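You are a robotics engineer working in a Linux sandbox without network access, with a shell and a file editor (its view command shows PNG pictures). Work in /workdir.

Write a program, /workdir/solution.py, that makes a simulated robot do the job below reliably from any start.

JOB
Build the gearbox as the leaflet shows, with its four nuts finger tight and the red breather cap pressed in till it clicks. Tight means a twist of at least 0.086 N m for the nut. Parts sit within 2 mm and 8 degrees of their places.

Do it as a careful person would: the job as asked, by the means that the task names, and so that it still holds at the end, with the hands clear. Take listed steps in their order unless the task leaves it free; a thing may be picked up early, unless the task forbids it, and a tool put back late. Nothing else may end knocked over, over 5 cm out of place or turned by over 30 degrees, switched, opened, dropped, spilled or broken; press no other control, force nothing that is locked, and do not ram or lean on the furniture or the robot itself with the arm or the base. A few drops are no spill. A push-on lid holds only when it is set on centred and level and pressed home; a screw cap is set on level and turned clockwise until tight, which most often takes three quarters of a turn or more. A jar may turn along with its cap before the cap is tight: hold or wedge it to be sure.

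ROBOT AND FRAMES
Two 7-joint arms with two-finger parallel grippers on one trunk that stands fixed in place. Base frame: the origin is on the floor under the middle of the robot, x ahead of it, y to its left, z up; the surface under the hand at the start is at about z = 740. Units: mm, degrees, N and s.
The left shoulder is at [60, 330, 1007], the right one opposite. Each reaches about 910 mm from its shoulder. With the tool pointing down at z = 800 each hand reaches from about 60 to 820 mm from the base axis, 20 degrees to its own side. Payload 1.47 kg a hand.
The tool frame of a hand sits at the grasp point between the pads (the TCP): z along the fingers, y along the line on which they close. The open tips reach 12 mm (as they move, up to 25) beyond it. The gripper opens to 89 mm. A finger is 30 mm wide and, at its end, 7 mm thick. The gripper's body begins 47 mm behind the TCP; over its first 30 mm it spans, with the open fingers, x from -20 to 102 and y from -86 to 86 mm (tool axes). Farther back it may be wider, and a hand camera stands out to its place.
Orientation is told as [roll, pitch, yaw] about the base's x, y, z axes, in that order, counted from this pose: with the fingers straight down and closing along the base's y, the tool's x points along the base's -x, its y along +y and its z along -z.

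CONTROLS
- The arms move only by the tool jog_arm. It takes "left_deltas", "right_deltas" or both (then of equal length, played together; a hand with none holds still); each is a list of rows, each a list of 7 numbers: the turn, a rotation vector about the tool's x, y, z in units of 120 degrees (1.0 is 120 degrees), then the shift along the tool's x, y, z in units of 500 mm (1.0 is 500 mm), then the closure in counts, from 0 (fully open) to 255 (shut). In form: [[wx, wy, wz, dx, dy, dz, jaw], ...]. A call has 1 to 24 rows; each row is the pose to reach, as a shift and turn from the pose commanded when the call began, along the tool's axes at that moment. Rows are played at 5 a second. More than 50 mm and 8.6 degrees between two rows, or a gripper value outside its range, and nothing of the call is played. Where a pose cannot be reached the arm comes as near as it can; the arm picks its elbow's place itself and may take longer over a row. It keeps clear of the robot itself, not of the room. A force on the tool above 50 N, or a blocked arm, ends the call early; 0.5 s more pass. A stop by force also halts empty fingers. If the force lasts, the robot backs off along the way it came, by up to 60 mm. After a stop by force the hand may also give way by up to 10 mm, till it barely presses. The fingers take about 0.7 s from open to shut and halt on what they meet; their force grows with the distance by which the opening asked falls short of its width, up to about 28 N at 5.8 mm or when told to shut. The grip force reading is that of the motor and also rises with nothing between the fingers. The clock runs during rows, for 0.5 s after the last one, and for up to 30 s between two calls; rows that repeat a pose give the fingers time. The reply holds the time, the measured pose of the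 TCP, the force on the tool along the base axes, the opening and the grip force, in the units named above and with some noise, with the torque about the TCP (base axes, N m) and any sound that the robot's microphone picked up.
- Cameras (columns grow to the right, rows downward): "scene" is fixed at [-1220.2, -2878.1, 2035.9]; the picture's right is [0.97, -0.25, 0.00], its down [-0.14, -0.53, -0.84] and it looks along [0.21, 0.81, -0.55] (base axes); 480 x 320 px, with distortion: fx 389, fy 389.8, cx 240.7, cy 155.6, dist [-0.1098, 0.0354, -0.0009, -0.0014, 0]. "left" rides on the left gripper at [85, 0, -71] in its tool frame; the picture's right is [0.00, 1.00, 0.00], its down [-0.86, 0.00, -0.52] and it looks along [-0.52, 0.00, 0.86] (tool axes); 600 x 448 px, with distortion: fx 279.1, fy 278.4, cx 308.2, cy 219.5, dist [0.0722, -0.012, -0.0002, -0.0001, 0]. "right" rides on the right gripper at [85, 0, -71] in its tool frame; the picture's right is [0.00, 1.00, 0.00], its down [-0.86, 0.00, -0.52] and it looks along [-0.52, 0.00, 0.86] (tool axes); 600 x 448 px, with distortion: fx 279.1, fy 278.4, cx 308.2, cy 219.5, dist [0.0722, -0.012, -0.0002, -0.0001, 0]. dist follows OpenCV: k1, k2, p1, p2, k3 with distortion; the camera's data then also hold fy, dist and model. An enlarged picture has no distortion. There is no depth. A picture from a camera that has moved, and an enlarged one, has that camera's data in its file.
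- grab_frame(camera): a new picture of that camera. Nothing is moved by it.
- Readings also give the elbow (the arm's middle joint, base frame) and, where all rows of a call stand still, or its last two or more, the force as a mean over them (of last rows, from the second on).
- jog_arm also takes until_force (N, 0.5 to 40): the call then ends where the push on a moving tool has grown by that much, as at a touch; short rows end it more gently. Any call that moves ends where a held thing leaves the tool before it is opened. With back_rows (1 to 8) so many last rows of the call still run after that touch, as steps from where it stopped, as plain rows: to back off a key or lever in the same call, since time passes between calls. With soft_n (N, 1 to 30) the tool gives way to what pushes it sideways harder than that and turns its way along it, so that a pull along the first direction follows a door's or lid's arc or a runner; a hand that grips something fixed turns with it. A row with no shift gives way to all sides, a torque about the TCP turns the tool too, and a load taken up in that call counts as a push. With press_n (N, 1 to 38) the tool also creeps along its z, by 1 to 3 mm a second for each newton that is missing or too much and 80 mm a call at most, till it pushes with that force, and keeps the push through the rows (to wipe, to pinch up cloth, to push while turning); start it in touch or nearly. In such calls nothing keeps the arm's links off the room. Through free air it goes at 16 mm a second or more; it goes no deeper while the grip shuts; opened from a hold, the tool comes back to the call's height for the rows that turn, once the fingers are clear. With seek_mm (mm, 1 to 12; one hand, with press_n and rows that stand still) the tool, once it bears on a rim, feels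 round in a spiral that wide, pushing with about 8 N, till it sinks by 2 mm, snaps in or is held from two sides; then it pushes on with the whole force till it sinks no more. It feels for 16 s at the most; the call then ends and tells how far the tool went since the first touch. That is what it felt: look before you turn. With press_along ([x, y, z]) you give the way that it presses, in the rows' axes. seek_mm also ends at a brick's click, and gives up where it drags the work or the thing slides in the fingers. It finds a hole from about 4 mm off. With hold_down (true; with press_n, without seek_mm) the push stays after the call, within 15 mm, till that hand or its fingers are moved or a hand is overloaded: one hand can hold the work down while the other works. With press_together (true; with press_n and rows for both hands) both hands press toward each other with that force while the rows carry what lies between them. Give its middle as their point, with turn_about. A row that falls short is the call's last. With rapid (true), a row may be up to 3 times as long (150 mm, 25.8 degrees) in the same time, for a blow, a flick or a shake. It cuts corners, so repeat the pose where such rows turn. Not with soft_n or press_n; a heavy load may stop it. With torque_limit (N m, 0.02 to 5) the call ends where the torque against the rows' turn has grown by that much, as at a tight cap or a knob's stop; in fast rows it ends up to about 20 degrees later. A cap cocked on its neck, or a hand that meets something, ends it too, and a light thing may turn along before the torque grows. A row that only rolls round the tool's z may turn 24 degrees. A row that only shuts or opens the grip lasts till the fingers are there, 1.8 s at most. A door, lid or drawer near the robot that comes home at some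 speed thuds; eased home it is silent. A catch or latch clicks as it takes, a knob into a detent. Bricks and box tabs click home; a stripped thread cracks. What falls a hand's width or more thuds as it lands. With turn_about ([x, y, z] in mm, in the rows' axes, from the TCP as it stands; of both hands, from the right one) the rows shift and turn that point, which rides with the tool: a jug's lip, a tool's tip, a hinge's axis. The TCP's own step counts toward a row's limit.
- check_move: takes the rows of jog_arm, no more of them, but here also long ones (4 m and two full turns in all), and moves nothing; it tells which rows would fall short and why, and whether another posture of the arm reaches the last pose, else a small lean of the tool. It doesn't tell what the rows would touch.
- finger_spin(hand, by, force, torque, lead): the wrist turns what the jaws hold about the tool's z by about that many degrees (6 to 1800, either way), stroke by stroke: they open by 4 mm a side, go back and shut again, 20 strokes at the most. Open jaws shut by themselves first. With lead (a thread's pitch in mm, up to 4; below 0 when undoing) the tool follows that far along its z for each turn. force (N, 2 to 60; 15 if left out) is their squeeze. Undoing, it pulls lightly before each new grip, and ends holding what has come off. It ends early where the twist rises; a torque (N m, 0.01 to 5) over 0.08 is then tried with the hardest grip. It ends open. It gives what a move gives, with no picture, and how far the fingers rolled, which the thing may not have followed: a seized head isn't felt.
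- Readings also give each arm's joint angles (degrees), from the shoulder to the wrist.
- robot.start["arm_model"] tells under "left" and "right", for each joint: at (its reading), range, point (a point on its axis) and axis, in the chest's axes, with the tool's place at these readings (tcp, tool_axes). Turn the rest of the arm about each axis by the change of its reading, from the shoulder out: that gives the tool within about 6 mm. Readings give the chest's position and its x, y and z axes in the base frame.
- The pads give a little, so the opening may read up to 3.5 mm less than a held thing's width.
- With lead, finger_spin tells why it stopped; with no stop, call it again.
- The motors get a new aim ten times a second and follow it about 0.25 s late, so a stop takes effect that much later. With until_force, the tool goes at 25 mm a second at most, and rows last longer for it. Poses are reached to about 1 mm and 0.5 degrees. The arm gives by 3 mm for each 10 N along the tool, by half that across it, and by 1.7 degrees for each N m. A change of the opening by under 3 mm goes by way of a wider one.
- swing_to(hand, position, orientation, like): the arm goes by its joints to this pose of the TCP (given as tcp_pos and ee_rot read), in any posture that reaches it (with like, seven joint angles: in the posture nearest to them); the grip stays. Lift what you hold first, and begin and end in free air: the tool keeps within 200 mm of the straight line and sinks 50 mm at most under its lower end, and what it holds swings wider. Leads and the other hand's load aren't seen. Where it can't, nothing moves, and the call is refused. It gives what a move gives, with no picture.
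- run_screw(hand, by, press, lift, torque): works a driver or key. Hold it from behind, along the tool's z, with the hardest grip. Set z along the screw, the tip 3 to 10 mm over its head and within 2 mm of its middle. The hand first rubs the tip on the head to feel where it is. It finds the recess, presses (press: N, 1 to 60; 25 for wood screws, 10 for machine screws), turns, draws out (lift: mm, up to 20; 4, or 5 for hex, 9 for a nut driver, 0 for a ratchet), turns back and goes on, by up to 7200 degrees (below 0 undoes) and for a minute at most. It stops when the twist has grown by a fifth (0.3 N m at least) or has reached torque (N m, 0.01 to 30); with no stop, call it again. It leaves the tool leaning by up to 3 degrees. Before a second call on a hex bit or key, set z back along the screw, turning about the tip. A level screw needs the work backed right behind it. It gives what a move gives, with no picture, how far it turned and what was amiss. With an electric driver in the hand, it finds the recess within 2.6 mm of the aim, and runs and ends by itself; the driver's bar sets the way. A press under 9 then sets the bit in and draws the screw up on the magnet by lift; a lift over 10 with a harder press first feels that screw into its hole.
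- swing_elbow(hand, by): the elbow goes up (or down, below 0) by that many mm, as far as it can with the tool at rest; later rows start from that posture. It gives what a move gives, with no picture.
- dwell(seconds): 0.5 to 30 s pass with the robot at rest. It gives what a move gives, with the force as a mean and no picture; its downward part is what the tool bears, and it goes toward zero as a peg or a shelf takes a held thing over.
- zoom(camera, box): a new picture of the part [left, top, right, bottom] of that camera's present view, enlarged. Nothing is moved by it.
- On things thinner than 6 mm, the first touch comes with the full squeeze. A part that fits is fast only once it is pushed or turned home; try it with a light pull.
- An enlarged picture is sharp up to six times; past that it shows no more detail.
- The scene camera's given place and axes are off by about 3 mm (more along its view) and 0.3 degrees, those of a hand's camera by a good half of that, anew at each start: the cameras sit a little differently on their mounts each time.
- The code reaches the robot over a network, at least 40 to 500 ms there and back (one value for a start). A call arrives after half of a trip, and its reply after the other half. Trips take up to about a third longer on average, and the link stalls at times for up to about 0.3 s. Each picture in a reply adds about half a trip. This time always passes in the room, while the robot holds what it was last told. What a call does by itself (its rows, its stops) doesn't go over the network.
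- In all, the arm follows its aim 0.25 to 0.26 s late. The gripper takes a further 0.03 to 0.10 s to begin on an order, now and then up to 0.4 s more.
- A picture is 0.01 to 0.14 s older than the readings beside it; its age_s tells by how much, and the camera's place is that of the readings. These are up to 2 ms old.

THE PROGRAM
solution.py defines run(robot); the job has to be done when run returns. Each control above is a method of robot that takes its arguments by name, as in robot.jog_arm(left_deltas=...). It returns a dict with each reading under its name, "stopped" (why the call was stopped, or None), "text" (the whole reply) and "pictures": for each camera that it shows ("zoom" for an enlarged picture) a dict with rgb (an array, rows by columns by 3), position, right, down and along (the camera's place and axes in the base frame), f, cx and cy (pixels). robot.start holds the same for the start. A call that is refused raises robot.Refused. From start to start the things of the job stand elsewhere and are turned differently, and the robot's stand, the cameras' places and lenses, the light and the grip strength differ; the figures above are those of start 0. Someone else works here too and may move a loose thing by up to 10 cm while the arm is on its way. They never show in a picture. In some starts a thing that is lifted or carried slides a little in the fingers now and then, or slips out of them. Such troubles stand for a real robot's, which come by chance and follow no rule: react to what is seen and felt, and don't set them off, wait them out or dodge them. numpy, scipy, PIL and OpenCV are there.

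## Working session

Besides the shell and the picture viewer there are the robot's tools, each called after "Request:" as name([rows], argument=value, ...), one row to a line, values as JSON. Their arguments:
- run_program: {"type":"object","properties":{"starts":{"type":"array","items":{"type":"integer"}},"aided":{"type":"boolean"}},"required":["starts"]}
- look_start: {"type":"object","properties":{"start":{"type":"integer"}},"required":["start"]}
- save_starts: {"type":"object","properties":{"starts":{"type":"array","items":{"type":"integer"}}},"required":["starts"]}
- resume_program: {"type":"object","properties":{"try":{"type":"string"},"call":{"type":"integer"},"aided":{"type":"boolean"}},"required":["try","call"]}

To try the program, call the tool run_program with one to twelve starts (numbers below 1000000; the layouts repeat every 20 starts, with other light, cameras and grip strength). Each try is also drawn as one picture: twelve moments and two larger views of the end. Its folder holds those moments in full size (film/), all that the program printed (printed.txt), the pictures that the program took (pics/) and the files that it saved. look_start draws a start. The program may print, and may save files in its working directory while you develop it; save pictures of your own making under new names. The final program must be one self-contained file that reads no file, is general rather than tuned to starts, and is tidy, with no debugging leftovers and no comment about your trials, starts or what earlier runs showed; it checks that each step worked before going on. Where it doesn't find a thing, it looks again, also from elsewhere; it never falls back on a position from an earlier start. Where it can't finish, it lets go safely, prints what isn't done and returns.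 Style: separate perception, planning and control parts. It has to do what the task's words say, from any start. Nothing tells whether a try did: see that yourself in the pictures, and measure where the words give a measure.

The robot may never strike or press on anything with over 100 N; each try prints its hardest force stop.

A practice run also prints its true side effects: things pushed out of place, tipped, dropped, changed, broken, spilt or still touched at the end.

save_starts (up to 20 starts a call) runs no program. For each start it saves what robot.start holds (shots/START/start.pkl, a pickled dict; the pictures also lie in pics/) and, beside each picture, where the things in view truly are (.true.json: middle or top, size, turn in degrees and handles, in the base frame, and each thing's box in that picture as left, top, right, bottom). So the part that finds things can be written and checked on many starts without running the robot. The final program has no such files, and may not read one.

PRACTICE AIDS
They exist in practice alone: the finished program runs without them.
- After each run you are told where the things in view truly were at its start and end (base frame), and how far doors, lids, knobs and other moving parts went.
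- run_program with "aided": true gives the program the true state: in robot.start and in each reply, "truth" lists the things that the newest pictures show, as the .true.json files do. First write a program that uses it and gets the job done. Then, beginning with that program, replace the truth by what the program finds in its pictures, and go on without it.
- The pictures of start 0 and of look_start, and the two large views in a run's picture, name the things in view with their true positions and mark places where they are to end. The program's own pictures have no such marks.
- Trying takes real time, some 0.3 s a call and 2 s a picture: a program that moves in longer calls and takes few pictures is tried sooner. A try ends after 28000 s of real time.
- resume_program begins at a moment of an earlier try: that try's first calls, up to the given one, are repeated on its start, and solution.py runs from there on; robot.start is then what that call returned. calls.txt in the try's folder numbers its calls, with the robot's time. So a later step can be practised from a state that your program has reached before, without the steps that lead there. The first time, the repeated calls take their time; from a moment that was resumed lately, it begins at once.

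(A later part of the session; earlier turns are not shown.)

```bash
cd /workdir && cat src/e_control.py src/f_job.py
```

```text
# ======================================================================================
# Control
# ======================================================================================

class Setback(Exception):
    """A step went wrong in a way that another attempt may mend."""


class Arm:
    """One arm with its gripper and its camera."""

    PARKED_JOINTS = [-20.0, -25.0, 0.0, 135.0, 0.0, 70.0, -110.0]

    def __init__(self, robot, side):
        self.robot, self.side = robot, side
        self.reading = robot.start
        self.lens = View(robot.start["pictures"][side])
        self.mount_error, self.bias = np.zeros(6), np.zeros(3)
        self.aim, self.fixes = self.pose, 1     # the commanded pose, and the readings behind it
        self.asked_opening = FULL_OPENING
        self.held = None                        # the thing in the fingers, in the tool frame
        self.parked = False

    def read(self, name):
        return np.array(self.reading[f"{self.side}_{name}"], float)

    @property
    def pose(self):
        position, angles = self.read("tcp_pos"), self.read("ee_rot")
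        near = (bearing_from_shoulder(self.side, position)
                + SIDE_SIGN[self.side] * (self.read("joint angles")[6] + 180))
        return np.r_[position, angles[:2], near + wrap(angles[2] - near)]

    @property
    def tool(self):
        return tool_frame(self.pose)

    @property
    def opening(self):
        return float(self.read("width"))

    @property
    def shape(self):
        return Shape(self.held.kind.grip_width if self.held else self.asked_opening, self.held)

    def bringing(self, goal):
        """The pose that brings the held thing to this frame."""
        return hand_pose(self.side, goal @ np.linalg.inv(self.held.placed))

    @property
    def load(self):
        """The held thing where it now is."""
        return Thing(self.held.kind, self.tool @ self.held.placed)

    def play(self, poses, openings=None, **options):
        """Sends the poses as the rows of one call; tells whether they were all played."""
        base, rows = tool_frame(self.aim), []
        for pose, opening in zip(poses, openings or [self.asked_opening] * len(poses)):
            change = change_between(base, tool_frame(pose))
            closure = 255 * (1 - opening / FULL_OPENING)
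            rows.append(np.r_[change[3:] / 120, change[:3] / 500, closure].tolist())
        self.reading = self.robot.jog_arm(**{f"{self.side}_deltas": rows}, **options)
        self.asked_opening, self.parked = opening, False
        stopped = self.reading["stopped"]
        if "press_n" in options or (stopped and "asked" not in stopped):
            self.lose_aim()
        elif stopped:
            way = np.vstack([np.linspace(a, b, 60) for a, b in zip([self.aim, *poses], poses)])
            self.aim = way[np.argmin(np.linalg.norm(way - self.pose, axis=1))]
        else:
            self.aim = poses[-1]
        if self.held and self.opening < 0.5 * self.held.kind.grip_width:
            name, self.held = self.held.kind.name, None
            raise Setback(f"the {name} slipped out of the fingers")
        return not stopped

    def lose_aim(self):
        self.aim, self.fixes = self.pose, 0

    def move(self, *waypoints, pace=40.0):
        """Goes through free air; each leg starts and ends softly."""
        poses, start = [], self.aim
        for end in waypoints:
            steps = steps_between(start, end, pace, 8.0)
            if steps > 0.002:
                speeds = np.r_[0.3, 0.7, np.ones(int(max(np.ceil(steps - 2), 0))), 0.7, 0.3]
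                speeds = speeds if steps > 0.3 else np.ones(1)
                poses += [start + (end - start) * t for t in np.cumsum(speeds) / speeds.sum()]
            start = end
        poses += [start] * 2
        for chunk in np.array_split(np.array(poses), np.ceil(len(poses) / 21)):
            if not self.play(chunk):
                raise Setback(f"the {self.side} arm was stopped: {self.reading['stopped']}")
        miss = self.pose - self.aim
        note('move', self.side, self.aim, 'miss', miss)  #dbg
        if np.abs(miss).max() > 5 and self.fixes:
            self.lose_aim()
            raise Setback(f"the {self.side} arm fell short of its pose")
        self.fixes += 1
        self.aim = self.aim + miss / min(self.fixes, 5)

    def travel(self, pose, solids):
        self.move(*plan_route(self.side, self.aim, pose, self.shape, solids))

    def feel_to(self, pose, force, pace=5.0):
        """Goes straight to a pose unless it meets something; tells whether it got there."""
        count = int(np.ceil(steps_between(self.aim, pose, pace, 3.0)))
        poses = np.linspace(self.aim, pose, int(np.clip(count, 1, 22)) + 1)[1:]
        return self.play([*poses, pose, pose], until_force=force)

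    def press(self, force, rows=4, **options):
        self.play([self.aim] * rows, press_n=force, **options)

    def rise(self):
        """Goes straight up to travel height, slowly at first."""
        top = self.shape.hovering(self.aim)
        if top[2] > self.aim[2]:
            self.move(top, pace=20.0)

    def open_to(self, opening):
        self.play([self.aim], [opening])

    def twist_about(self, centre):
        """The torque (N m) with which something resists a clockwise turn about this upright."""
        lever = (self.pose[:3] - centre) / 1000
        return float(self.read("ft_torque")[2] + np.cross(lever, self.read("wrist_force"))[2])

    def park(self, solids=None):
        """Takes the arm out of the other's way and puts its elbow back in its usual place."""
        if self.parked:
            return
        sign = SIDE_SIGN[self.side]
        pose = np.array([380.0, 450.0 * sign, 1000.0, 0.0, 0.0, 90.0 * sign])
        if solids:
            self.travel(np.r_[min(self.aim[0], 480), self.aim[1], 980, 0, 0, self.aim[5]], solids)
        self.reading = self.robot.swing_to(hand=self.side, position=pose[:3].tolist(),
                                           orientation=pose[3:].tolist(), like=self.PARKED_JOINTS)
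        self.aim, self.fixes, self.parked = pose, 3, True

    def wide_view(self):
        picture = self.robot.grab_frame(camera=self.side)["pictures"][self.side]
        return View(picture, self.mount_error, self.bias).mask_hand(self.opening)

    def close_view(self, solids, margin):
        """An enlarged picture that takes in these solids."""
        corners = np.vstack([solid.hull(margin) for solid in solids])
        pixels = self.lens.project(apply(self.lens.tool @ np.linalg.inv(self.tool), corners))
        whole = np.array(self.lens.clear.shape[::-1])
        low, high = np.clip(pixels.min(axis=0), 0, whole), np.clip(pixels.max(axis=0), 0, whole)
        size = whole * max(((high - low) / whole).max(), 1 / 6)
        corner = np.clip((low + high - size) / 2, 0, whole - size)
        window = np.round(np.r_[corner, corner + size]).astype(int).tolist()
        picture = self.robot.zoom(camera=self.side, box=window)["pictures"]["zoom"]
        return View(picture, self.mount_error, self.bias)


def insert(arm, goal):
    """Lowers the held part to its goal; where it catches, it feels and wriggles its way in."""
    pose = arm.bringing(goal)
    for attempt in range(4):
        arm.feel_to(np.r_[arm.aim[:2], pose[2] - 0.7, arm.aim[3:]], 5 if attempt == 0 else 9, 3)
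        note('insert', arm.pose - pose, arm.read('wrist_force'), bool(arm.reading['stopped']))  #dbg
        if arm.pose[2] - pose[2] < 1.3:
            return True
        if attempt == 1:
            wriggle = [[0.8 * np.cos(a), 0.8 * np.sin(a), 0, 0, 0, 5 * np.sin(a / 2)]
                       for a in np.linspace(0, 4 * np.pi, 17)]
            scale = [1, 1, 0, 0, 0, 0.2 if arm.held.kind is COVER else 1]
            arm.play([*(arm.aim + np.multiply(wriggle, scale)), arm.aim], press_n=5)
        elif attempt == 2:
            arm.press(8, seek_mm=3)
    return False


def press_bearing(arm, slot):
    """Pushes a bearing that has been let go in its seat home with the fingertips."""
    opening = 15.0
    top = BENCH_HEIGHT + slot.home + BEARING.height + tip_reach(opening)
    arm.move(above(arm.aim, 12))
    arm.open_to(opening)
    pose = np.r_[arm.aim[:2], top, 0, 0, arm.aim[5]]
    for depth, force in ((2, 14), (4, 22), (7, 32)):
        arm.feel_to(above(pose, -depth), force, 2)
        note('press bearing', arm.pose - pose, arm.read('wrist_force'), bool(arm.reading['stopped']))  #dbg
        if arm.pose[2] - top < 0.7:
            return True
    return False


def run_down(arm, centre):
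    """Turns the held nut down its stud, stroke by stroke, till it is tight."""
    start, turned_by = arm.aim, 0.0
    wide = NUT.grip_width + 6
    for _ in range(28):
        poses = [screwed(start, centre, turn) for turn in np.linspace(0, STROKE, 7 if turned_by < 1800 else 16)[1:]]
        free = arm.play(poses, rapid=True, torque_limit=0.1)
        turn = start[5] - arm.aim[5]
        note('stroke', turned_by, turn, arm.pose - arm.aim, arm.read('wrist_force'), arm.twist_about(centre), arm.opening, arm.reading['stopped'])  #dbg
        if not free:
            for k in range(12):
                turn += 4
                arm.play([screwed(start, centre, turn)] * 2)
                note('   tighten', turn, arm.pose - arm.aim, arm.read('wrist_force'), arm.read('ft_torque'), arm.twist_about(centre), arm.opening)  #dbg
                if arm.twist_about(centre) > 0.17:
                    return True
        turned_by += turn
        lower = above(start, -THREAD_PITCH * turn / 360)
        back = [screwed(lower, centre, t) for t in np.linspace(turn, turn % 60 if not free else 0, 7)[1:]]
        arm.play([arm.aim, *back, back[-1], back[-1]], [wide] * 8 + [0], rapid=True)
        start = lower
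    return False


# ======================================================================================
# The job
# ======================================================================================

GOOD_FIT = 0.42
SURVEY_STATIONS = ((360, 470), (590, 400), (590, 110), (400, 30), (360, 270))
GREY_KINDS = (NUT, PINION_SHAFT, SMALL_GEAR)
PLAIN_SHAFTS = (SHORT_SHAFT, LONG_SHAFT)


class Job:
    def __init__(self, robot):
        self.arms = {side: Arm(robot, side) for side in SIDE_SIGN}
        self.slots = leaflet_steps()
        self.bench = None

    def use(self, side):
        """Gives one arm the bench to itself."""
        for arm in self.arms.values():
            if arm.side != side:
                arm.park(self.bench and self.bench.solids())
        return self.arms.get(side)

    # ---- Looking -------------------------------------------------------------------

    def look_over_bench(self):
        """Wide views of all the bench, each with the arm and the pose that took it."""
        stations = {}
        for side in sorted(SIDE_SIGN, key=lambda side: self.arms[side].parked):
            arm, sign = self.use(side), SIDE_SIGN[side]
            arm.park(self.bench and self.bench.solids())
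            arm.open_to(FULL_OPENING)
            for x, y in SURVEY_STATIONS:
                pose = np.array([x, sign * y, 985, 0, 10, sign * 90.0])
                arm.move(pose)
                stations[arm.wide_view()] = (arm, pose)
        return stations

    def survey(self):
        stations = self.look_over_bench()
        views = list(stations)
        if self.bench is None:
            self.bench = Bench(find_marked(views, CASE, (500, 20), 170))
            self.bench.furniture = [find_leaflet(views, self.bench.origin)]
            self.calibrate()
            for view, (arm, _) in stations.items():
                view.correct(arm.mount_error, arm.bias)
        bench = self.bench
        block = find_block(views, bench.origin)
        bench.furniture = [find_leaflet(views, bench.origin), block, Thing(BACK_OF_BENCH, bench.origin)]
        bench.loose = [] if bench.cover else [find_marked(views, COVER, (520, 100), 480)]
        fitted = [slot.kind for slot in bench.fitted]
        bench.loose += [Thing(kind, block.placed @ frame(socket))
                        for kind, socket in zip(PLAIN_SHAFTS, BLOCK_SOCKETS) if kind not in fitted]
        spotted = spot_in_all(views, bench.origin, bench.solids())
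        note('survey', [(t.kind.name[:6], *t.position[:2].round().astype(int).tolist()) for t, _ in spotted])  #dbg
        bench.loose += [thing for thing, _ in spotted if thing.kind not in GREY_KINDS]
        for view, (arm, pose) in reversed(stations.items()):
            greys = [thing for thing, best in spotted if best is view and thing.kind in GREY_KINDS]
            if greys:
                self.use(arm.side).travel(pose, bench.solids())
            for thing in greys:
                thing.kind = PINION_SHAFT
                if self.inspect(arm, thing, GREY_KINDS):
                    bench.loose.append(thing)

    def calibrate(self):
        cases = []
        for side in sorted(SIDE_SIGN, key=lambda side: self.arms[side].parked):
            arm, case = self.use(side), self.bench.case
            rings = [cylinder(19, 0, CASE_RINGS, seat).moved(case.placed) for seat in SEATS]
            views, tools = [], []
            for turn, back, height in ((-90, 0, 130), (0, -60, 130), (0, 85, 130), (0, 0, 230),
                                       (90, 0, 130)):
                yaw = easy_yaw(side, case.position) + SIDE_SIGN[side] * turn
                pose = np.r_[case.position + spokes(yaw) * back + UP * height, 0, 0, yaw]
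                arm.travel(within_reach(side, pose), self.bench.solids())
                views.append(arm.close_view(rings, 12).mask_hand(arm.opening))
                tools.append(arm.tool)
            arm.mount_error, arm.bias, placed = calibrate(views, tools, case.placed)
            note('cal', side, arm.mount_error, arm.bias, placed[:3, 3], heading(placed))  #dbg
            cases.append(placed)
        self.bench.case.placed = cases[0] @ nudge(change_between(*cases) / 2)

    def inspect(self, arm, thing, kinds):
        """Looks closely at a loose part to see what and where it is; tells whether it is there."""
        view = arm.close_view(thing.solids, 14)
        blockers = self.bench.solids(but=thing) + view.fingers(arm.opening)
        found = {kind: locate(view, kind, thing.placed, 14, blockers) for kind in kinds}
        kind = max(kinds, key=lambda kind: found[kind][1])
        placed, fit = found[kind]
        note('inspect', kind.name, placed[:3, 3], heading(placed), 'moved', (placed[:3, 3] - thing.position)[:2], 'fit', *[f for _, f in found.values()])  #dbg
        snap(view, kind, placed, 'inspect', blockers)  #dbg
        thing.kind, thing.placed = kind, placed
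        return fit > GOOD_FIT

    def track_gearbox(self, arm):
        """Looks where the case is now, for it stands loose on the bench."""
        bench = self.bench
        top = bench.cover or bench.case
        view = arm.close_view(bench.case.solids[1:], 6)
        hand = view.fingers(arm.opening) + (arm.load.solids if arm.held else [])
        blockers = bench.solids(but=top) + hand
        guess, _ = search([view], top.kind, top.placed, 12, np.arange(-5, 5.1, 1), 0.8, blockers)
        placed, fit = refine([view], top.kind, guess, blockers=blockers)
        note('track', top.kind.name, change_between(top.placed, placed)[[0, 1, 5]], fit)  #dbg
        snap(view, top.kind, placed, 'track', blockers)  #dbg
        if fit < 0.3:
            return False
        bench.move_gearbox(placed @ np.linalg.inv(top.placed) @ bench.case.placed)
        if bench.cover:
            case, fit = refine([view], CASE, bench.case.placed, np.array([0.7, 0.7, 0.01, 0.01, 0.01, 0.4]),
                               bench.solids(but=bench.case) + hand)
            note('   studs', change_between(bench.case.placed, case)[[0, 1, 5]], fit)  #dbg
            if fit > 0.3:
                bench.case.placed = case
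        return True

    def check_hold(self, arm):
        view = arm.close_view(arm.load.solids, 9)
        placed, fit = locate_held(view, arm.held)
        snap(view, arm.held.kind, view.tool @ placed, 'hold', view.fingers(arm.held.kind.grip_width + 0.8))  #dbg
        if fit > 0.3:
            arm.held.placed = placed
        return fit > 0.3

    def check_seated(self, arm, slot, thing):
        home = self.bench.home(slot)
        home = frame(home[:3, 3], heading(thing.placed))
        view = arm.close_view(Thing(slot.kind, home).solids, 8)
        blockers = self.bench.solids() + view.fingers(arm.opening)
        guess, _ = search([view], slot.kind, home, 4, np.arange(-10, 10.1, 1), 0.3 if slot.kind is not COVER else 0.8, blockers)
        placed, fit = refine([view], slot.kind, guess, np.array([0.3, 0.3, 5, 1, 1, 20.0]), blockers, home)
        note('verify', slot.name, change_between(home, placed), 'fit', fit)  #dbg
        snap(view, slot.kind, placed, 'verify', blockers)  #dbg
        thing.placed = frame(home[:3, 3], heading(placed))

    # ---- Handling ------------------------------------------------------------------

    def fetch(self, slot):
        """Takes a part for the slot into a hand that can bring it there."""
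        bench, kind = self.bench, slot.kind
        thing = next((thing for thing in bench.loose if thing.kind is kind), None)
        if thing is None:
            raise Setback(f"no {kind.name} is in sight")
        goals, seen = bench.goals(slot), False
        for _ in range(8):
            plan = plan_transfer(bench, thing, goals) or plan_relay(bench, thing, goals)
            if plan is None:
                bench.loose.remove(thing)
                raise Setback(f"the fingers can't get at the {kind.name}")
            note('plan', kind.name, plan.side, hand_pose(plan.side, thing.placed @ plan.grip), plan.cost, 'direct' if plan.goals is goals else 'RELAY')  #dbg
            arm = self.use(plan.side)
            arm.asked_opening = kind.grip_width + PICK_PLAY
            pose = hand_pose(arm.side, thing.placed @ plan.grip)
            arm.travel(arm.shape.hovering(pose), bench.solids())
            if not seen:
                seen = self.inspect(arm, thing, PLAIN_SHAFTS if kind in PLAIN_SHAFTS else [kind])
                if not seen or thing.kind is not kind:
                    raise Setback(f"the {kind.name} is no longer where it was")
                continue
            self.pick(arm, thing, pose)
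            if plan.goals is goals:
                return arm
            thing, seen = self.put_down(arm, plan.goals), False
        raise Setback(f"no hand can bring the {kind.name} to the case")

    def pick(self, arm, thing, pose):
        kind = thing.kind
        if not arm.feel_to(pose, 4):
            raise Setback(f"the fingers met something on the way to the {kind.name}")
        relative = np.linalg.inv(arm.tool) @ thing.placed
        relative[1, 3] -= apply(relative, (*(SEATS[1] if kind is COVER else (0, 0)), kind.grip_height))[1]
        arm.open_to(0)
        note('gripped', kind.name, arm.opening, arm.read('gripper_force'), arm.pose - pose)  #dbg
        if abs(arm.opening - kind.grip_width + 1) > 3:
            raise Setback(f"the fingers missed the {kind.name}")
        arm.held = Thing(kind, relative)
        self.bench.loose.remove(thing)
        arm.rise()

    def carry(self, arm, goals):
        solids = self.bench.solids()
        goal, cost = best_placing(arm.side, arm.held.kind, np.linalg.inv(arm.held.placed), goals, solids)
        note('carry', arm.bringing(goal), cost)  #dbg
        arm.travel(arm.shape.hovering(arm.bringing(goal)), solids)
        return goal

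    def put_down(self, arm, spots):
        spot = self.carry(arm, spots)
        arm.feel_to(above(arm.bringing(spot), 20), 4)
        self.check_hold(arm)
        arm.move(above(arm.bringing(spot), 6))
        arm.feel_to(above(arm.bringing(spot), -1), 3, 1.5)
        thing = self.release(arm)
        thing.placed = frame((*thing.position[:2], BENCH_HEIGHT), heading(thing.placed))
        self.bench.loose.insert(0, thing)
        arm.rise()
        return thing

    def release(self, arm):
        thing, arm.held = arm.load, None
        arm.open_to(thing.kind.grip_width + RELEASE_PLAY)
        return thing

    def fit(self, slot):
        bench, kind = self.bench, slot.kind
        arm = self.fetch(slot)
        for _ in range(3):
            goal = self.carry(arm, bench.goals(slot))
            before = bench.home(slot)
            if kind is not COVER:
                self.track_gearbox(arm)
            goal = bench.home(slot) @ np.linalg.inv(before) @ goal
            entry = raised(goal, BENCH_HEIGHT + slot.entry - goal[2, 3])
            arm.feel_to(above(arm.bringing(entry), 18), 4)
            self.check_hold(arm)
            arm.move(above(arm.bringing(entry), 5))
            if kind is NUT:
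                goal = raised(goal, THREAD_START - slot.home)
            if kind is CAP:
                goal = raised(goal, 4)
            if insert(arm, goal):
                break
            arm.rise()
        else:
            raise Setback(f"the {slot.name} would not go in")
        if kind is NUT and not run_down(arm, arm.load.position - (arm.pose - arm.aim)[:3]):
            raise Setback(f"{slot.name} did not get tight")
        if kind is CAP:
            for force in (10, 18, 26):
                arm.press(force, rows=8)
                note('press', force, arm.load.position - goal[:3, 3], arm.read('wrist_force'), arm.reading['text'].splitlines()[-2:])  #dbg
        thing = self.release(arm)
        if kind is BEARING:
            press_bearing(arm, slot)
        arm.rise()
        self.check_seated(arm, slot, thing)
        bench.fitted[slot] = thing

    def recover(self):
        for arm in self.arms.values():
            if arm.parked:
                continue
            if arm.held:
                arm.rise()
                self.put_down(arm, turned(free_spots(self.bench, arm.load)[0], 30))
            else:
                arm.open_to(min(arm.opening + RELEASE_PLAY, FULL_OPENING))
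                arm.rise()
        self.survey()

    def build(self):
        if self.bench is None:
            self.survey()
        for slot in self.slots:
            for _ in range(3):
                if slot in self.bench.fitted:
                    break
                save_state(self)  #dbg
                try:
                    self.fit(slot)
                except Setback as setback:
                    print(f"{slot.name}: {setback}")
                    note('SETBACK', slot.name, setback)  #dbg
                    self.recover()
            if slot not in self.bench.fitted:
                print('gave up at', slot.name)
                break
        self.use(None)


def run(robot):
    robot = Logged(robot)  #dbg
    Job(robot).build()
```

```bash
cd /workdir && cat dev/build.py dev/debug_head.py && ls dev runs
```

```text
import sys,glob
# build.py [final] [tail.py]
final='final' in sys.argv
src=''.join(open(f).read() for f in sorted(glob.glob('/workdir/src/*.py')))
if final: src=''.join(l for l in src.splitlines(True) if not l.rstrip().endswith('#dbg'))
else: src+='\n\n'+open('/workdir/dev/debug_head.py').read()
for a in sys.argv[1:]:
    if a.endswith('.py'): src+='\n\n'+open(a).read()
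compile(src,'solution.py','exec')
open('/workdir/solution.py','w').write(src)
print(len(src.splitlines()),'lines')
import pickle, time as _time
np.set_printoptions(suppress=True, precision=2, linewidth=220)
_LOG = open('log.txt', 'w')
DEBUG_BLOBS = None
_CALLS = [0, 0.0]
def note(*a):
    print(f'[{_CALLS[0]} {_CALLS[1]:.0f}s]', *[round(float(x), 2) if isinstance(x, (float, np.floating)) else x for x in a], file=_LOG, flush=True)
def snap(view, kind, placed, tag, blockers=()):
    im = view.rgb.copy()
    im[view.clear == 0] //= 2
    for u, v in view.project(apply(placed, visible_edges(kind, placed, view.eye, blockers)[:, :3])):
        if 0 <= u < im.shape[1] - 1 and 0 <= v < im.shape[0] - 1: im[int(v):int(v) + 2, int(u):int(u) + 2] = (0, 255, 0)
    cv2.imwrite(f's{_CALLS[0]:03d}_{tag}_{kind.name.replace(" ", "")}.jpg', im[..., ::-1])
    with open('snaps.pkl', 'ab') as f:
        pickle.dump((_CALLS[0], tag, kind.name, placed, view.camera, view.tool), f)
class Logged:
    def __init__(self, robot):
        self._robot = robot; self.start = robot.start; self.Refused = robot.Refused
        self._file = open('replies.txt', 'w')
    def __getattr__(self, name):
        def call(**k):
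            _CALLS[0] += 1
            r = getattr(self._robot, name)(**k)
            _CALLS[1] = r.get('clock', _CALLS[1])
            side = k.get('hand') or k.get('camera') or ('left' if 'left_deltas' in k else 'right')
            other = 'left' if side == 'right' else 'right'
            text = ' | '.join(l for l in r['text'].splitlines() if not l.startswith((other + '_', 'chest')))
            print(_CALLS[0], name, {a: (len(b), round(b[-1][-1])) if a.endswith('deltas') else b for a, b in k.items()}, text.replace(side + '_', ''), file=self._file, flush=True)
            return r
        return call

_KINDS = {k.name: k for k in list(globals().values()) if isinstance(k, Kind)}
def save_state(job):
    b = job.bench; T = lambda t: (t.kind.name, t.placed)
    pickle.dump(dict(case=b.case.placed, origin=b.origin, furniture=[T(t) for t in b.furniture], loose=[T(t) for t in b.loose],
        fitted={s.name: T(t) for s, t in b.fitted.items()},
        arms={s: {k: v for k, v in vars(a).items() if k not in ('robot', 'lens', 'held', 'reading')} | dict(reading={k: v for k, v in a.reading.items() if k != 'pictures'}) for s, a in job.arms.items()}),
        open(f'state_{_CALLS[0]}.pkl', 'wb'))
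def resumed(robot, folder, call):
    d = pickle.load(open(f'/workdir/runs/{folder}/state_{call}.pkl', 'rb'))
    robot = Logged(robot); _CALLS[0] = call
    robot.start = dict(d['arms']['left']['reading'], pictures={s: robot.grab_frame(camera=s)['pictures'][s] for s in SIDE_SIGN})
    job = Job(robot); T = lambda t: Thing(_KINDS[t[0]], t[1])
    b = job.bench = Bench(Thing(CASE, d['case'])); b.origin = d['origin']
    b.furniture = [T(t) for t in d['furniture']]; b.loose = [T(t) for t in d['loose']]
    b.fitted = {s: T(d['fitted'][s.name]) for s in job.slots if s.name in d['fitted']}
    for s, a in job.arms.items(): vars(a).update(d['arms'][s])
    return job
dev:
base0.py
build.py
cal0.py
debug_head.py
droplib.py
facts.py
lg.sh
lib.py
m2.py
m3.py
m4.py
m5.py
m6.py
meas0.py
meas1.py
montage.py
montage2.py
rp.sh
runlib.py
sv.py
t_drop.py
t_head.py
t_reach.py
t_survey.py
test_fallen.py
test_false.py
test_fine.py
test_hold.py
test_plan.py
test_survey.py
tile.py

runs:
002_start1
003_start0
004_start0
005_start0
005_start1
005_start9
006_start10
006_start13
006_start15
006_start17
006_start4
006_start7
007_start0
007_start1
008_start10
008_start13
008_start4
009_start20
009_start21
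009_start25
009_start28
009_start29
009_start31
009_start35
009_start37
010_start0
010_start1
010_start10
010_start13
010_start37
010_start4
010_start9
011_start1
```

```bash
cd /workdir && ls runs/009_start20 | head -30; ls runs/009_start20/film | head -20; cat dev/lib.py dev/runlib.py dev/droplib.py dev/test_plan.py dev/lg.sh dev/rp.sh dev/tile.py
```

```text
calls.txt
film
film.png
log.txt
pics
printed.txt
replies.txt
s051_inspect_nut.jpg
s053_inspect_nut.jpg
s055_inspect_smallgear.jpg
s057_inspect_nut.jpg
s061_inspect_pinionshaft.jpg
s063_inspect_pinionshaft.jpg
s065_inspect_nut.jpg
s070_inspect_ballbearing.jpg
s076_track_gearcase.jpg
s078_hold_ballbearing.jpg
s086_verify_ballbearing.jpg
s088_inspect_ballbearing.jpg
s094_track_gearcase.jpg
s096_hold_ballbearing.jpg
s104_verify_ballbearing.jpg
s106_inspect_ballbearing.jpg
s140_inspect_pinionshaft.jpg
s142_inspect_pinionshaft.jpg
s144_inspect_nut.jpg
s148_inspect_nut.jpg
s150_inspect_nut.jpg
s152_inspect_smallgear.jpg
s154_inspect_nut.jpg
00_0s.png
01_51s.png
02_98s.png
03_164s.png
04_238s.png
05_374s.png
06_522s.png
07_766s.png
08_900s.png
09_1109s.png
10_1297s.png
11_1557s.png
import glob,pickle,json,time,sys
DEBUG_BLOBS=None
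def note(*a): print(*a)
for f in sorted(glob.glob('/workdir/src/*.py')): exec(compile(open(f).read(),f,'exec'))
np.set_printoptions(suppress=True,precision=2,linewidth=200)
def truth_of(start,log=()):
    th={}
    for c in ['left','right','scene']:
        for t in json.load(open(f'/workdir/shots/{start%20}/pics/000_{c}.true.json'))['things']: th[(t['name'],tuple(t['centre']))]=t
    for l in log:
        for t in l[2]: th[(t['name'],tuple(t['centre']))]=t
    return list(th.values())
def draw(view,kind,placed,im=None,col=(0,255,0),blockers=()):
    im=view.rgb.copy() if im is None else im
    for u,v in view.project(apply(placed,visible_edges(kind,placed,view.eye,blockers)[:,:3])):
        if 0<=u<im.shape[1]-1 and 0<=v<im.shape[0]-1: im[int(v):int(v)+2,int(u):int(u)+2]=col
    return im
def sheet(ims,cols,name,sc=1):
    ims=[cv2.resize(i,None,fx=sc,fy=sc,interpolation=cv2.INTER_AREA) for i in ims]
    h=max(i.shape[0] for i in ims);w=max(i.shape[1] for i in ims);M=np.zeros((-(-len(ims)//cols)*h,cols*w,3),np.uint8)
    for k,i in enumerate(ims): M[k//cols*h:k//cols*h+i.shape[0],k%cols*w:k%cols*w+i.shape[1]]=i
    cv2.imwrite(f'/workdir/view/{name}.png',M[...,::-1])
from lib import *
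from PIL import Image
import re,os
def load_run(run):
    """picture calls of a run: list of dict(n, side, pic, tool, width)"""
    files=sorted(f for f in glob.glob(f'/workdir/runs/{run}/pics/*.json') if not os.path.basename(f).startswith('000'))
    files.sort(key=lambda f:int(os.path.basename(f).split('_')[0]))
    last={};out=[]
    for l in open(f'/workdir/runs/{run}/replies.txt'):
        n,name=l.split()[:2]
        side='left' if re.search(r"\{[^}]*left",l) else 'right'
        if name in('zoom','grab_frame'):
            if len(out)>=len(files):break
            out.append(dict(n=int(n),side=side,wide=name!='zoom',file=files[len(out)],**last.get(side,{})))
        else:
            m=re.search(r'tcp_pos: (\[.*?\]) \| ee_rot: (\[.*?\]).*width: ([-\d.]+)',l)
            if m:last[side]=dict(tool=tool_frame(np.r_[eval(m[1]),eval(m[2])]),width=float(m[3]))
    return out
def picture(c):
    d=json.load(open(c['file']));d['rgb']=np.array(Image.open(c['file'][:-5]+'.png').convert('RGB'));return d
def snaps(run):
    f=open(f'/workdir/runs/{run}/snaps.pkl','rb');o={}
    while True:
        try:r=pickle.load(f)
        except EOFError:return o
        o[r[0]]=r
KINDS={k.name:k for k in (BEARING,PINION_SHAFT,SHORT_SHAFT,LONG_SHAFT,LARGE_GEAR,SMALL_GEAR,NUT,CAP,COVER,CASE,BLOCK)}
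from runlib import *
KINDS.update({k.name:k for k in (LEAFLET,BACK_OF_BENCH)})
def mkview(d):
    v=View.__new__(View); vars(v).update(d); v.blurred={}; v.bench_colour=None; return v
def drops(pattern='010_start*'):
    out=[];W={}
    for f in sorted(glob.glob(f'/workdir/runs/{pattern}/drop_*.pkl')):
        d=pickle.load(open(f,'rb')); d['views']=[mkview(v) for v in d['views']]; d['kind']=KINDS[d['kind']]
        d['id']=f.split('start')[1].replace('/drop_','.')[:-4]
        d['things']=[Thing(KINDS[n],p) for n,p in d['things']]+[Thing(CASE,d['case'])]
        w=os.path.dirname(f)
        if w not in W: W[w]=[(np.linalg.inv(v.tool)@v.camera,bench_colour(v)) for v in map(mkview,pickle.load(open(w+'/wide.pkl','rb')))]
        for v in d['views']: v.bench_colour=np.median([c for m,c in W[w] if np.allclose(m,np.linalg.inv(v.tool)@v.camera,atol=1e-3)],axis=0)
        out.append(d)
    return out
import lib
from runlib import *
lib.note=lambda *a:None
def layout(st):
    f=f'/workdir/view/layout{st}.pkl'
    if not os.path.exists(f):
        s=pickle.load(open(f'/workdir/shots/{st}/start.pkl','rb'));vs=[View(s['pictures'][c]).mask_hand(89) for c in('left','right')]
        case=find_marked(vs,CASE,(500,20),170);c=np.round(case.position[:2]/50)*50 if case else (500,0)
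        o=frame((*c,740));lf,sc=search(vs,LEAFLET,o@frame((230,0,0)),190,np.arange(-32,32.1,.6),2.)
        pickle.dump((o,lf),open(f,'wb'))
    o,lf=pickle.load(open(f,'rb'))
    b=Bench(Thing(CASE,o));b.furniture=[Thing(LEAFLET,lf),Thing(BACK_OF_BENCH,o)]
    for t in truth_of(st):
        k=KINDS.get(t['name'].replace('gearbox ',''))
        if k and k not in(CASE,BLOCK): b.loose.append(Thing(k,frame((*t['centre'][:2],t['foot_top_z'][0]),t['yaw']+(90 if k is COVER else 0))))
    return b
if __name__=='__main__':
  for st in map(int,sys.argv[1:]) if sys.argv[1:] else range(20):
    b=layout(st);out=[];t=time.time()
    for slot in leaflet_steps():
        th=next((x for x in b.loose if x.kind is slot.kind),None)
        if th is None: th=Thing(slot.kind,frame());th.placed=free_spots(b,th)[0];b.loose.append(th)
        goals=b.goals(slot);plan=plan_transfer(b,th,goals);tag=''
        if not plan:
            plan=plan_relay(b,th,goals)
            if plan:
                tag=f'<{plan.side[0]}{lean(th.placed@plan.grip@FINGERS_DOWN):.0f}deg,{plan.cost:.0f}>';th.placed=best_placing(plan.side,th.kind,plan.grip,plan.goals,b.solids(th))[0];plan=plan_transfer(b,th,goals)
        b.loose.remove(th)
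        out.append(tag+(f'{plan.side[0]}{plan.cost:.0f}' if plan else f'FAIL {slot.name} {th.position}'))
        th.placed=frame(b.home(slot)[:3,3],heading(best_placing(plan.side,th.kind,plan.grip,goals,b.solids())[0] if plan else goals[0]));b.fitted[slot]=th
    print(st,b.origin[:2,3],b.furniture[0].position[:2].round(),' '.join(out),round(time.time()-t))
#!/bin/bash
# lg.sh run from to : log lines
awk -v a=${2:-0} -v b=${3:-9999} '/^\[/{n=substr($1,2)+0; if(n>=a&&n<=b)print}' /workdir/runs/$1/log.txt | cut -c1-${4:-220}
#!/bin/bash
awk -v a=${2:-0} -v b=${3:-9999} '{n=$1+0; if(n>=a&&n<=b)print}' /workdir/runs/$1/replies.txt | sed -E 's/joint angles: \[[^]]*\] \| //; s/elbow: \[[^]]*\]//; s/wrist_force/F/; s/ft_torque/T/; s/gripper_force/g/; s/mean force/mF/; s/tcp_pos/p/; s/ee_rot/r/; s/; the commanded pose now lies.*got//; s/ \| / /g; s/(right|left)_deltas/\1/' | cut -c1-${4:-420}
import sys,cv2,numpy as np,os
# tile.py out cols scale rot files...
out=sys.argv[1];cols=int(sys.argv[2]);sc=float(sys.argv[3]);rot=int(sys.argv[4]);fs=sys.argv[5:]
ims=[]
for f in fs:
    im=cv2.imread(f)
    if rot: im=im[::-1,::-1]
    im=cv2.resize(im,None,fx=sc,fy=sc,interpolation=cv2.INTER_AREA if sc<1 else cv2.INTER_CUBIC)
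    cv2.putText(im,os.path.basename(f)[:-4],(3,14),0,0.45,(255,0,255),1)
    ims.append(im)
h=max(i.shape[0] for i in ims);w=max(i.shape[1] for i in ims)
rows=-(-len(ims)//cols)
M=np.zeros((rows*h,cols*w,3),np.uint8)
for k,i in enumerate(ims): M[k//cols*h:k//cols*h+i.shape[0],k%cols*w:k%cols*w+i.shape[1]]=i
cv2.imwrite('view/'+out+'.png',M)
```

```bash
cd /workdir && cat dev/t_drop.py dev/test_fallen.py dev/test_false.py; ls shots | head -30
```

```text
def run(robot):
    import traceback
    robot = Logged(robot)
    job = Job(robot); job.survey(); bench = job.bench
    seed = int(abs(robot.start['left_tcp_pos'][0] * 10 + robot.start['right_tcp_pos'][1] * 1000))
    rng = np.random.default_rng(seed)
    block = bench.furniture[1]; cover = next(t for t in bench.loose if t.kind is COVER)
    for slot in job.slots[:rng.integers(0, 4)]:
        try: job.fit(slot)
        except Setback as e: note('SETBACK', e); job.recover(); break
    kinds = [BEARING, PINION_SHAFT, SHORT_SHAFT, LONG_SHAFT, LARGE_GEAR, SMALL_GEAR, NUT, CAP, NUT, BEARING, LARGE_GEAR]
    kinds = [kinds[i] for i in rng.permutation(len(kinds))] + [COVER]
    T = lambda t: (t.kind.name, t.placed)
    for k, kind in enumerate(kinds):
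        try:
            thing = next(t for t in bench.loose if t.kind is kind)
            mode = rng.choice(['bench', 'block', 'cover', 'case', 'part'], p=[.2, .2, .15, .25, .2])
            if kind is COVER: mode = rng.choice(['block', 'part', 'case'])
            near = [t for t in bench.loose if t is not thing and t.kind is not COVER]
            spot = {'bench': lambda: free_spots(bench, thing)[rng.integers(0, 4)][:3, 3],
                    'block': lambda: apply(block.placed, (rng.uniform(-30, 30), rng.uniform(-45, 45), 0)),
                    'cover': lambda: apply(cover.placed, (rng.uniform(-45, 45), rng.uniform(-70, 70), 0)),
                    'case': lambda: apply(bench.case.placed, (rng.uniform(-45, 45), rng.uniform(-75, 75), 0)),
                    'part': lambda: min(near, key=lambda t: apart(t.placed, thing.placed)).position + spokes(rng.uniform(0, 360)) * kind.radius * 0.8}[mode]()
            plan = plan_transfer(bench, thing, turned(raised(thing.placed, 60), 90), (0, -8, 8, -16, 16))
            arm = job.use(plan.side)
            arm.asked_opening = kind.grip_width + PICK_PLAY
            arm.travel(arm.shape.hovering(hand_pose(arm.side, thing.placed @ plan.grip)), bench.solids())
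            if not job.inspect(arm, thing, PLAIN_SHAFTS if kind in PLAIN_SHAFTS else [kind]):
                note('skip', kind.name); bench.loose.remove(thing); continue
            kind = thing.kind
            plan = plan_transfer(bench, thing, turned(raised(thing.placed, 60), 90), (0, -8, 8, -16, 16))
            arm = job.use(plan.side)
            arm.asked_opening = kind.grip_width + PICK_PLAY
            pose = hand_pose(arm.side, thing.placed @ plan.grip)
            arm.travel(arm.shape.hovering(pose), bench.solids())
            before = robot.grab_frame(camera='scene').get('truth')
            try:
                job.pick(arm, thing, pose)
                over = within_reach(arm.side, np.r_[spot[:2], arm.aim[2], 0, rng.uniform(-6, 6), easy_yaw(arm.side, spot) - SIDE_SIGN[arm.side] * 60])
                arm.travel(arm.shape.hovering(over), bench.solids())
                arm.held = None
                arm.open_to(FULL_OPENING)
            except Setback as e:
                note('SETBACK', e); arm.held = None; mode = 'slip'; arm.open_to(min(arm.opening + 6, 89)); arm.rise(); arm.open_to(FULL_OPENING)
            arm.move(above(arm.aim, 40)); robot.dwell(seconds=1.5)
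            after = [robot.grab_frame(camera=c).get('truth') for c in ('scene', arm.side)]
            if k < 2: note('TRUTH', after)
            flat = lambda t: [x for v in t.values() for x in (v['things'] if isinstance(v, dict) else v)] if isinstance(t, dict) and 'things' not in t else (t['things'] if isinstance(t, dict) else t)
            word = {'ball bearing': 'bearing', 'pinion shaft': 'pinion', 'breather cap': 'cap'}.get(kind.name, kind.name)
            same = [t for a in after for t in flat(a) if word in t['name']]
            old = [np.array(t['centre']) for t in flat(before) if word in t['name']]
            new = [t for t in same if all(np.linalg.norm(o - t['centre']) > 4 for o in old)] or same
            got = min(new, key=lambda t: np.linalg.norm(np.array(t['centre'][:2]) - arm.aim[:2]))
            target = np.r_[np.array(got['centre'][:2]) + rng.uniform(-20, 20, 2), BENCH_HEIGHT + 15]
            note('DROP', k, kind.name, mode, got)
            side = arm.side if abs(target[1]) < 100 else 'left' if target[1] > 0 else 'right'
            arm = job.use(side); arm.asked_opening = FULL_OPENING
            pics = []
            for pose in viewpoints(side, target, bench.solids()):
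                arm.travel(pose, bench.solids())
                pics.append(vars(arm.close_view([cylinder(65, -15, 35).moved(frame(target))], 0).mask_hand(arm.opening)))
            pickle.dump(dict(kind=kind.name, mode=str(mode), truth=got, all=after, target=target, views=pics, case=bench.case.placed, call=_CALLS[0],
                             things=[T(t) for t in (*bench.furniture, *bench.loose, *bench.fitted.values())]), open(f'drop_{k:02d}.pkl', 'wb'))
            save_state(job)
        except Exception as e:
            note('ERROR', traceback.format_exc())
            try: arm.held = None; arm.open_to(min(arm.opening + 6, 89)); arm.rise()
            except Exception: pass
    stations = job.look_over_bench()
    pickle.dump([vars(v) for v in stations], open('wide.pkl', 'wb'))
    job.use(None); save_state(job)
import os
os.environ['OMP_NUM_THREADS']=os.environ['OPENBLAS_NUM_THREADS']='1'
from droplib import *
import multiprocessing as mp
cv2.setNumThreads(1)
D=[d for d in drops() if d['truth']['centre'][2]>700 and d['id'] not in('13.05',) and (any(a in d['kind'].name or a==d['id'] for a in sys.argv[1:]) if sys.argv[1:] else d['kind'] is not COVER)]
def one(i):
    import lib
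    d=D[i];k=d['kind'];c=np.array(d['truth']['centre'])
    now={tuple(t['centre']) for a in d['all'] for t in a}
    things=[t for t in d['things'] if t.kind in(CASE,BLOCK,LEAFLET) or (np.linalg.norm(t.middle-c)>6 and any(np.linalg.norm(t.middle-n)<7 for n in now))]
    bl=solids_of(things);t=time.time()
    p,f=locate_fallen(d['views'],k,d['target'],60,bl);t=time.time()-t
    if p is None: return f"{d['id']} {k.name} NONE",None,False,k.name,0,t
    e=Thing(k,p).middle-c;tl=d['truth']['tilt']
    if k.reversible: tl=min(tl,180-tl)
    ok=np.abs(e).max()<2 and abs((min(lean(p),180-lean(p)) if k.reversible else lean(p))-tl)<3.5
    ims=[]
    for v in d['views']:
        u=v.project(c);s=100/(1.3*k.extent*v.pixels_per_mm(c));M=np.array([[s,0,100-s*u[0]],[0,s,100-s*u[1]]])
        im=cv2.warpAffine(v.rgb,M,(200,200),flags=cv2.INTER_CUBIC)
        for x,y in v.project(apply(p,visible_edges(k,p,v.eye,bl)[:,:3]))*s+M[:,2]:
            if 0<=x<199 and 0<=y<199: im[int(y+.5),int(x+.5)]=(0,255,0)
        ims.append(im)
    cv2.putText(ims[0],d['id'],(2,10),0,0.4,(255,0,255),1)
    return f"{d['id']} {k.name[:7]} {'ok' if ok else 'BAD'} err {e.round(1)} lean {lean(p):.0f}/{tl} fit {f:.2f} tint {lib.DBG} {t:.0f}s",ims,ok,k.name,f,t
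with mp.Pool(2) as P: R=P.map(one,range(len(D)),1)
for r in R:
    if not r[2] or len(R)<8: print(r[0])
for k in sorted({r[3] for r in R}): print(k,[round(r[4],2) for r in R if r[3]==k and r[2]],'t',round(np.mean([r[5] for r in R if r[3]==k]),1))
print(sum(r[2] for r in R),'of',len(R))
bad=[i for r in R if (not r[2] or len(R)<8) and r[1] for i in r[1]]
if bad: sheet(bad[:54],9,'out')
import os
os.environ['OMP_NUM_THREADS']=os.environ['OPENBLAS_NUM_THREADS']='1'
from droplib import *
import multiprocessing as mp
cv2.setNumThreads(1)
D={d['id']:d for d in drops()}
jobs=[(i,k) for i in ('0.02','4.00','4.02','4.01','13.07','1.03','9.06') for k in (BEARING,PINION_SHAFT,SHORT_SHAFT,LONG_SHAFT,LARGE_GEAR,SMALL_GEAR,NUT,CAP,COVER)]
def one(j):
    i,k=jobs[j];d=D[i]
    bl=solids_of([t for t in d['things'] if t.kind in(CASE,BLOCK,LEAFLET,COVER)])
    p,f=locate_fallen(d['views'],k,d['target'],60,bl)
    if p is None: return i,k.name,0,''
    m=Thing(k,p).middle
    t=min((t for a in d['all'] for t in a),key=lambda t:np.linalg.norm(m-t['centre']))
    return i,k.name,f,t['name'] if np.linalg.norm(m-t['centre'])<40 else ''
with mp.Pool(2) as P: R=P.map(one,range(len(jobs)),1)
for k in dict.fromkeys(r[1] for r in R): print(k,[f'{r[2]:.2f} {r[3][:5]}' for r in R if r[1]==k])
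0
1
10
11
12
13
14
15
16
17
18
19
2
3
4
5
6
7
8
9
```

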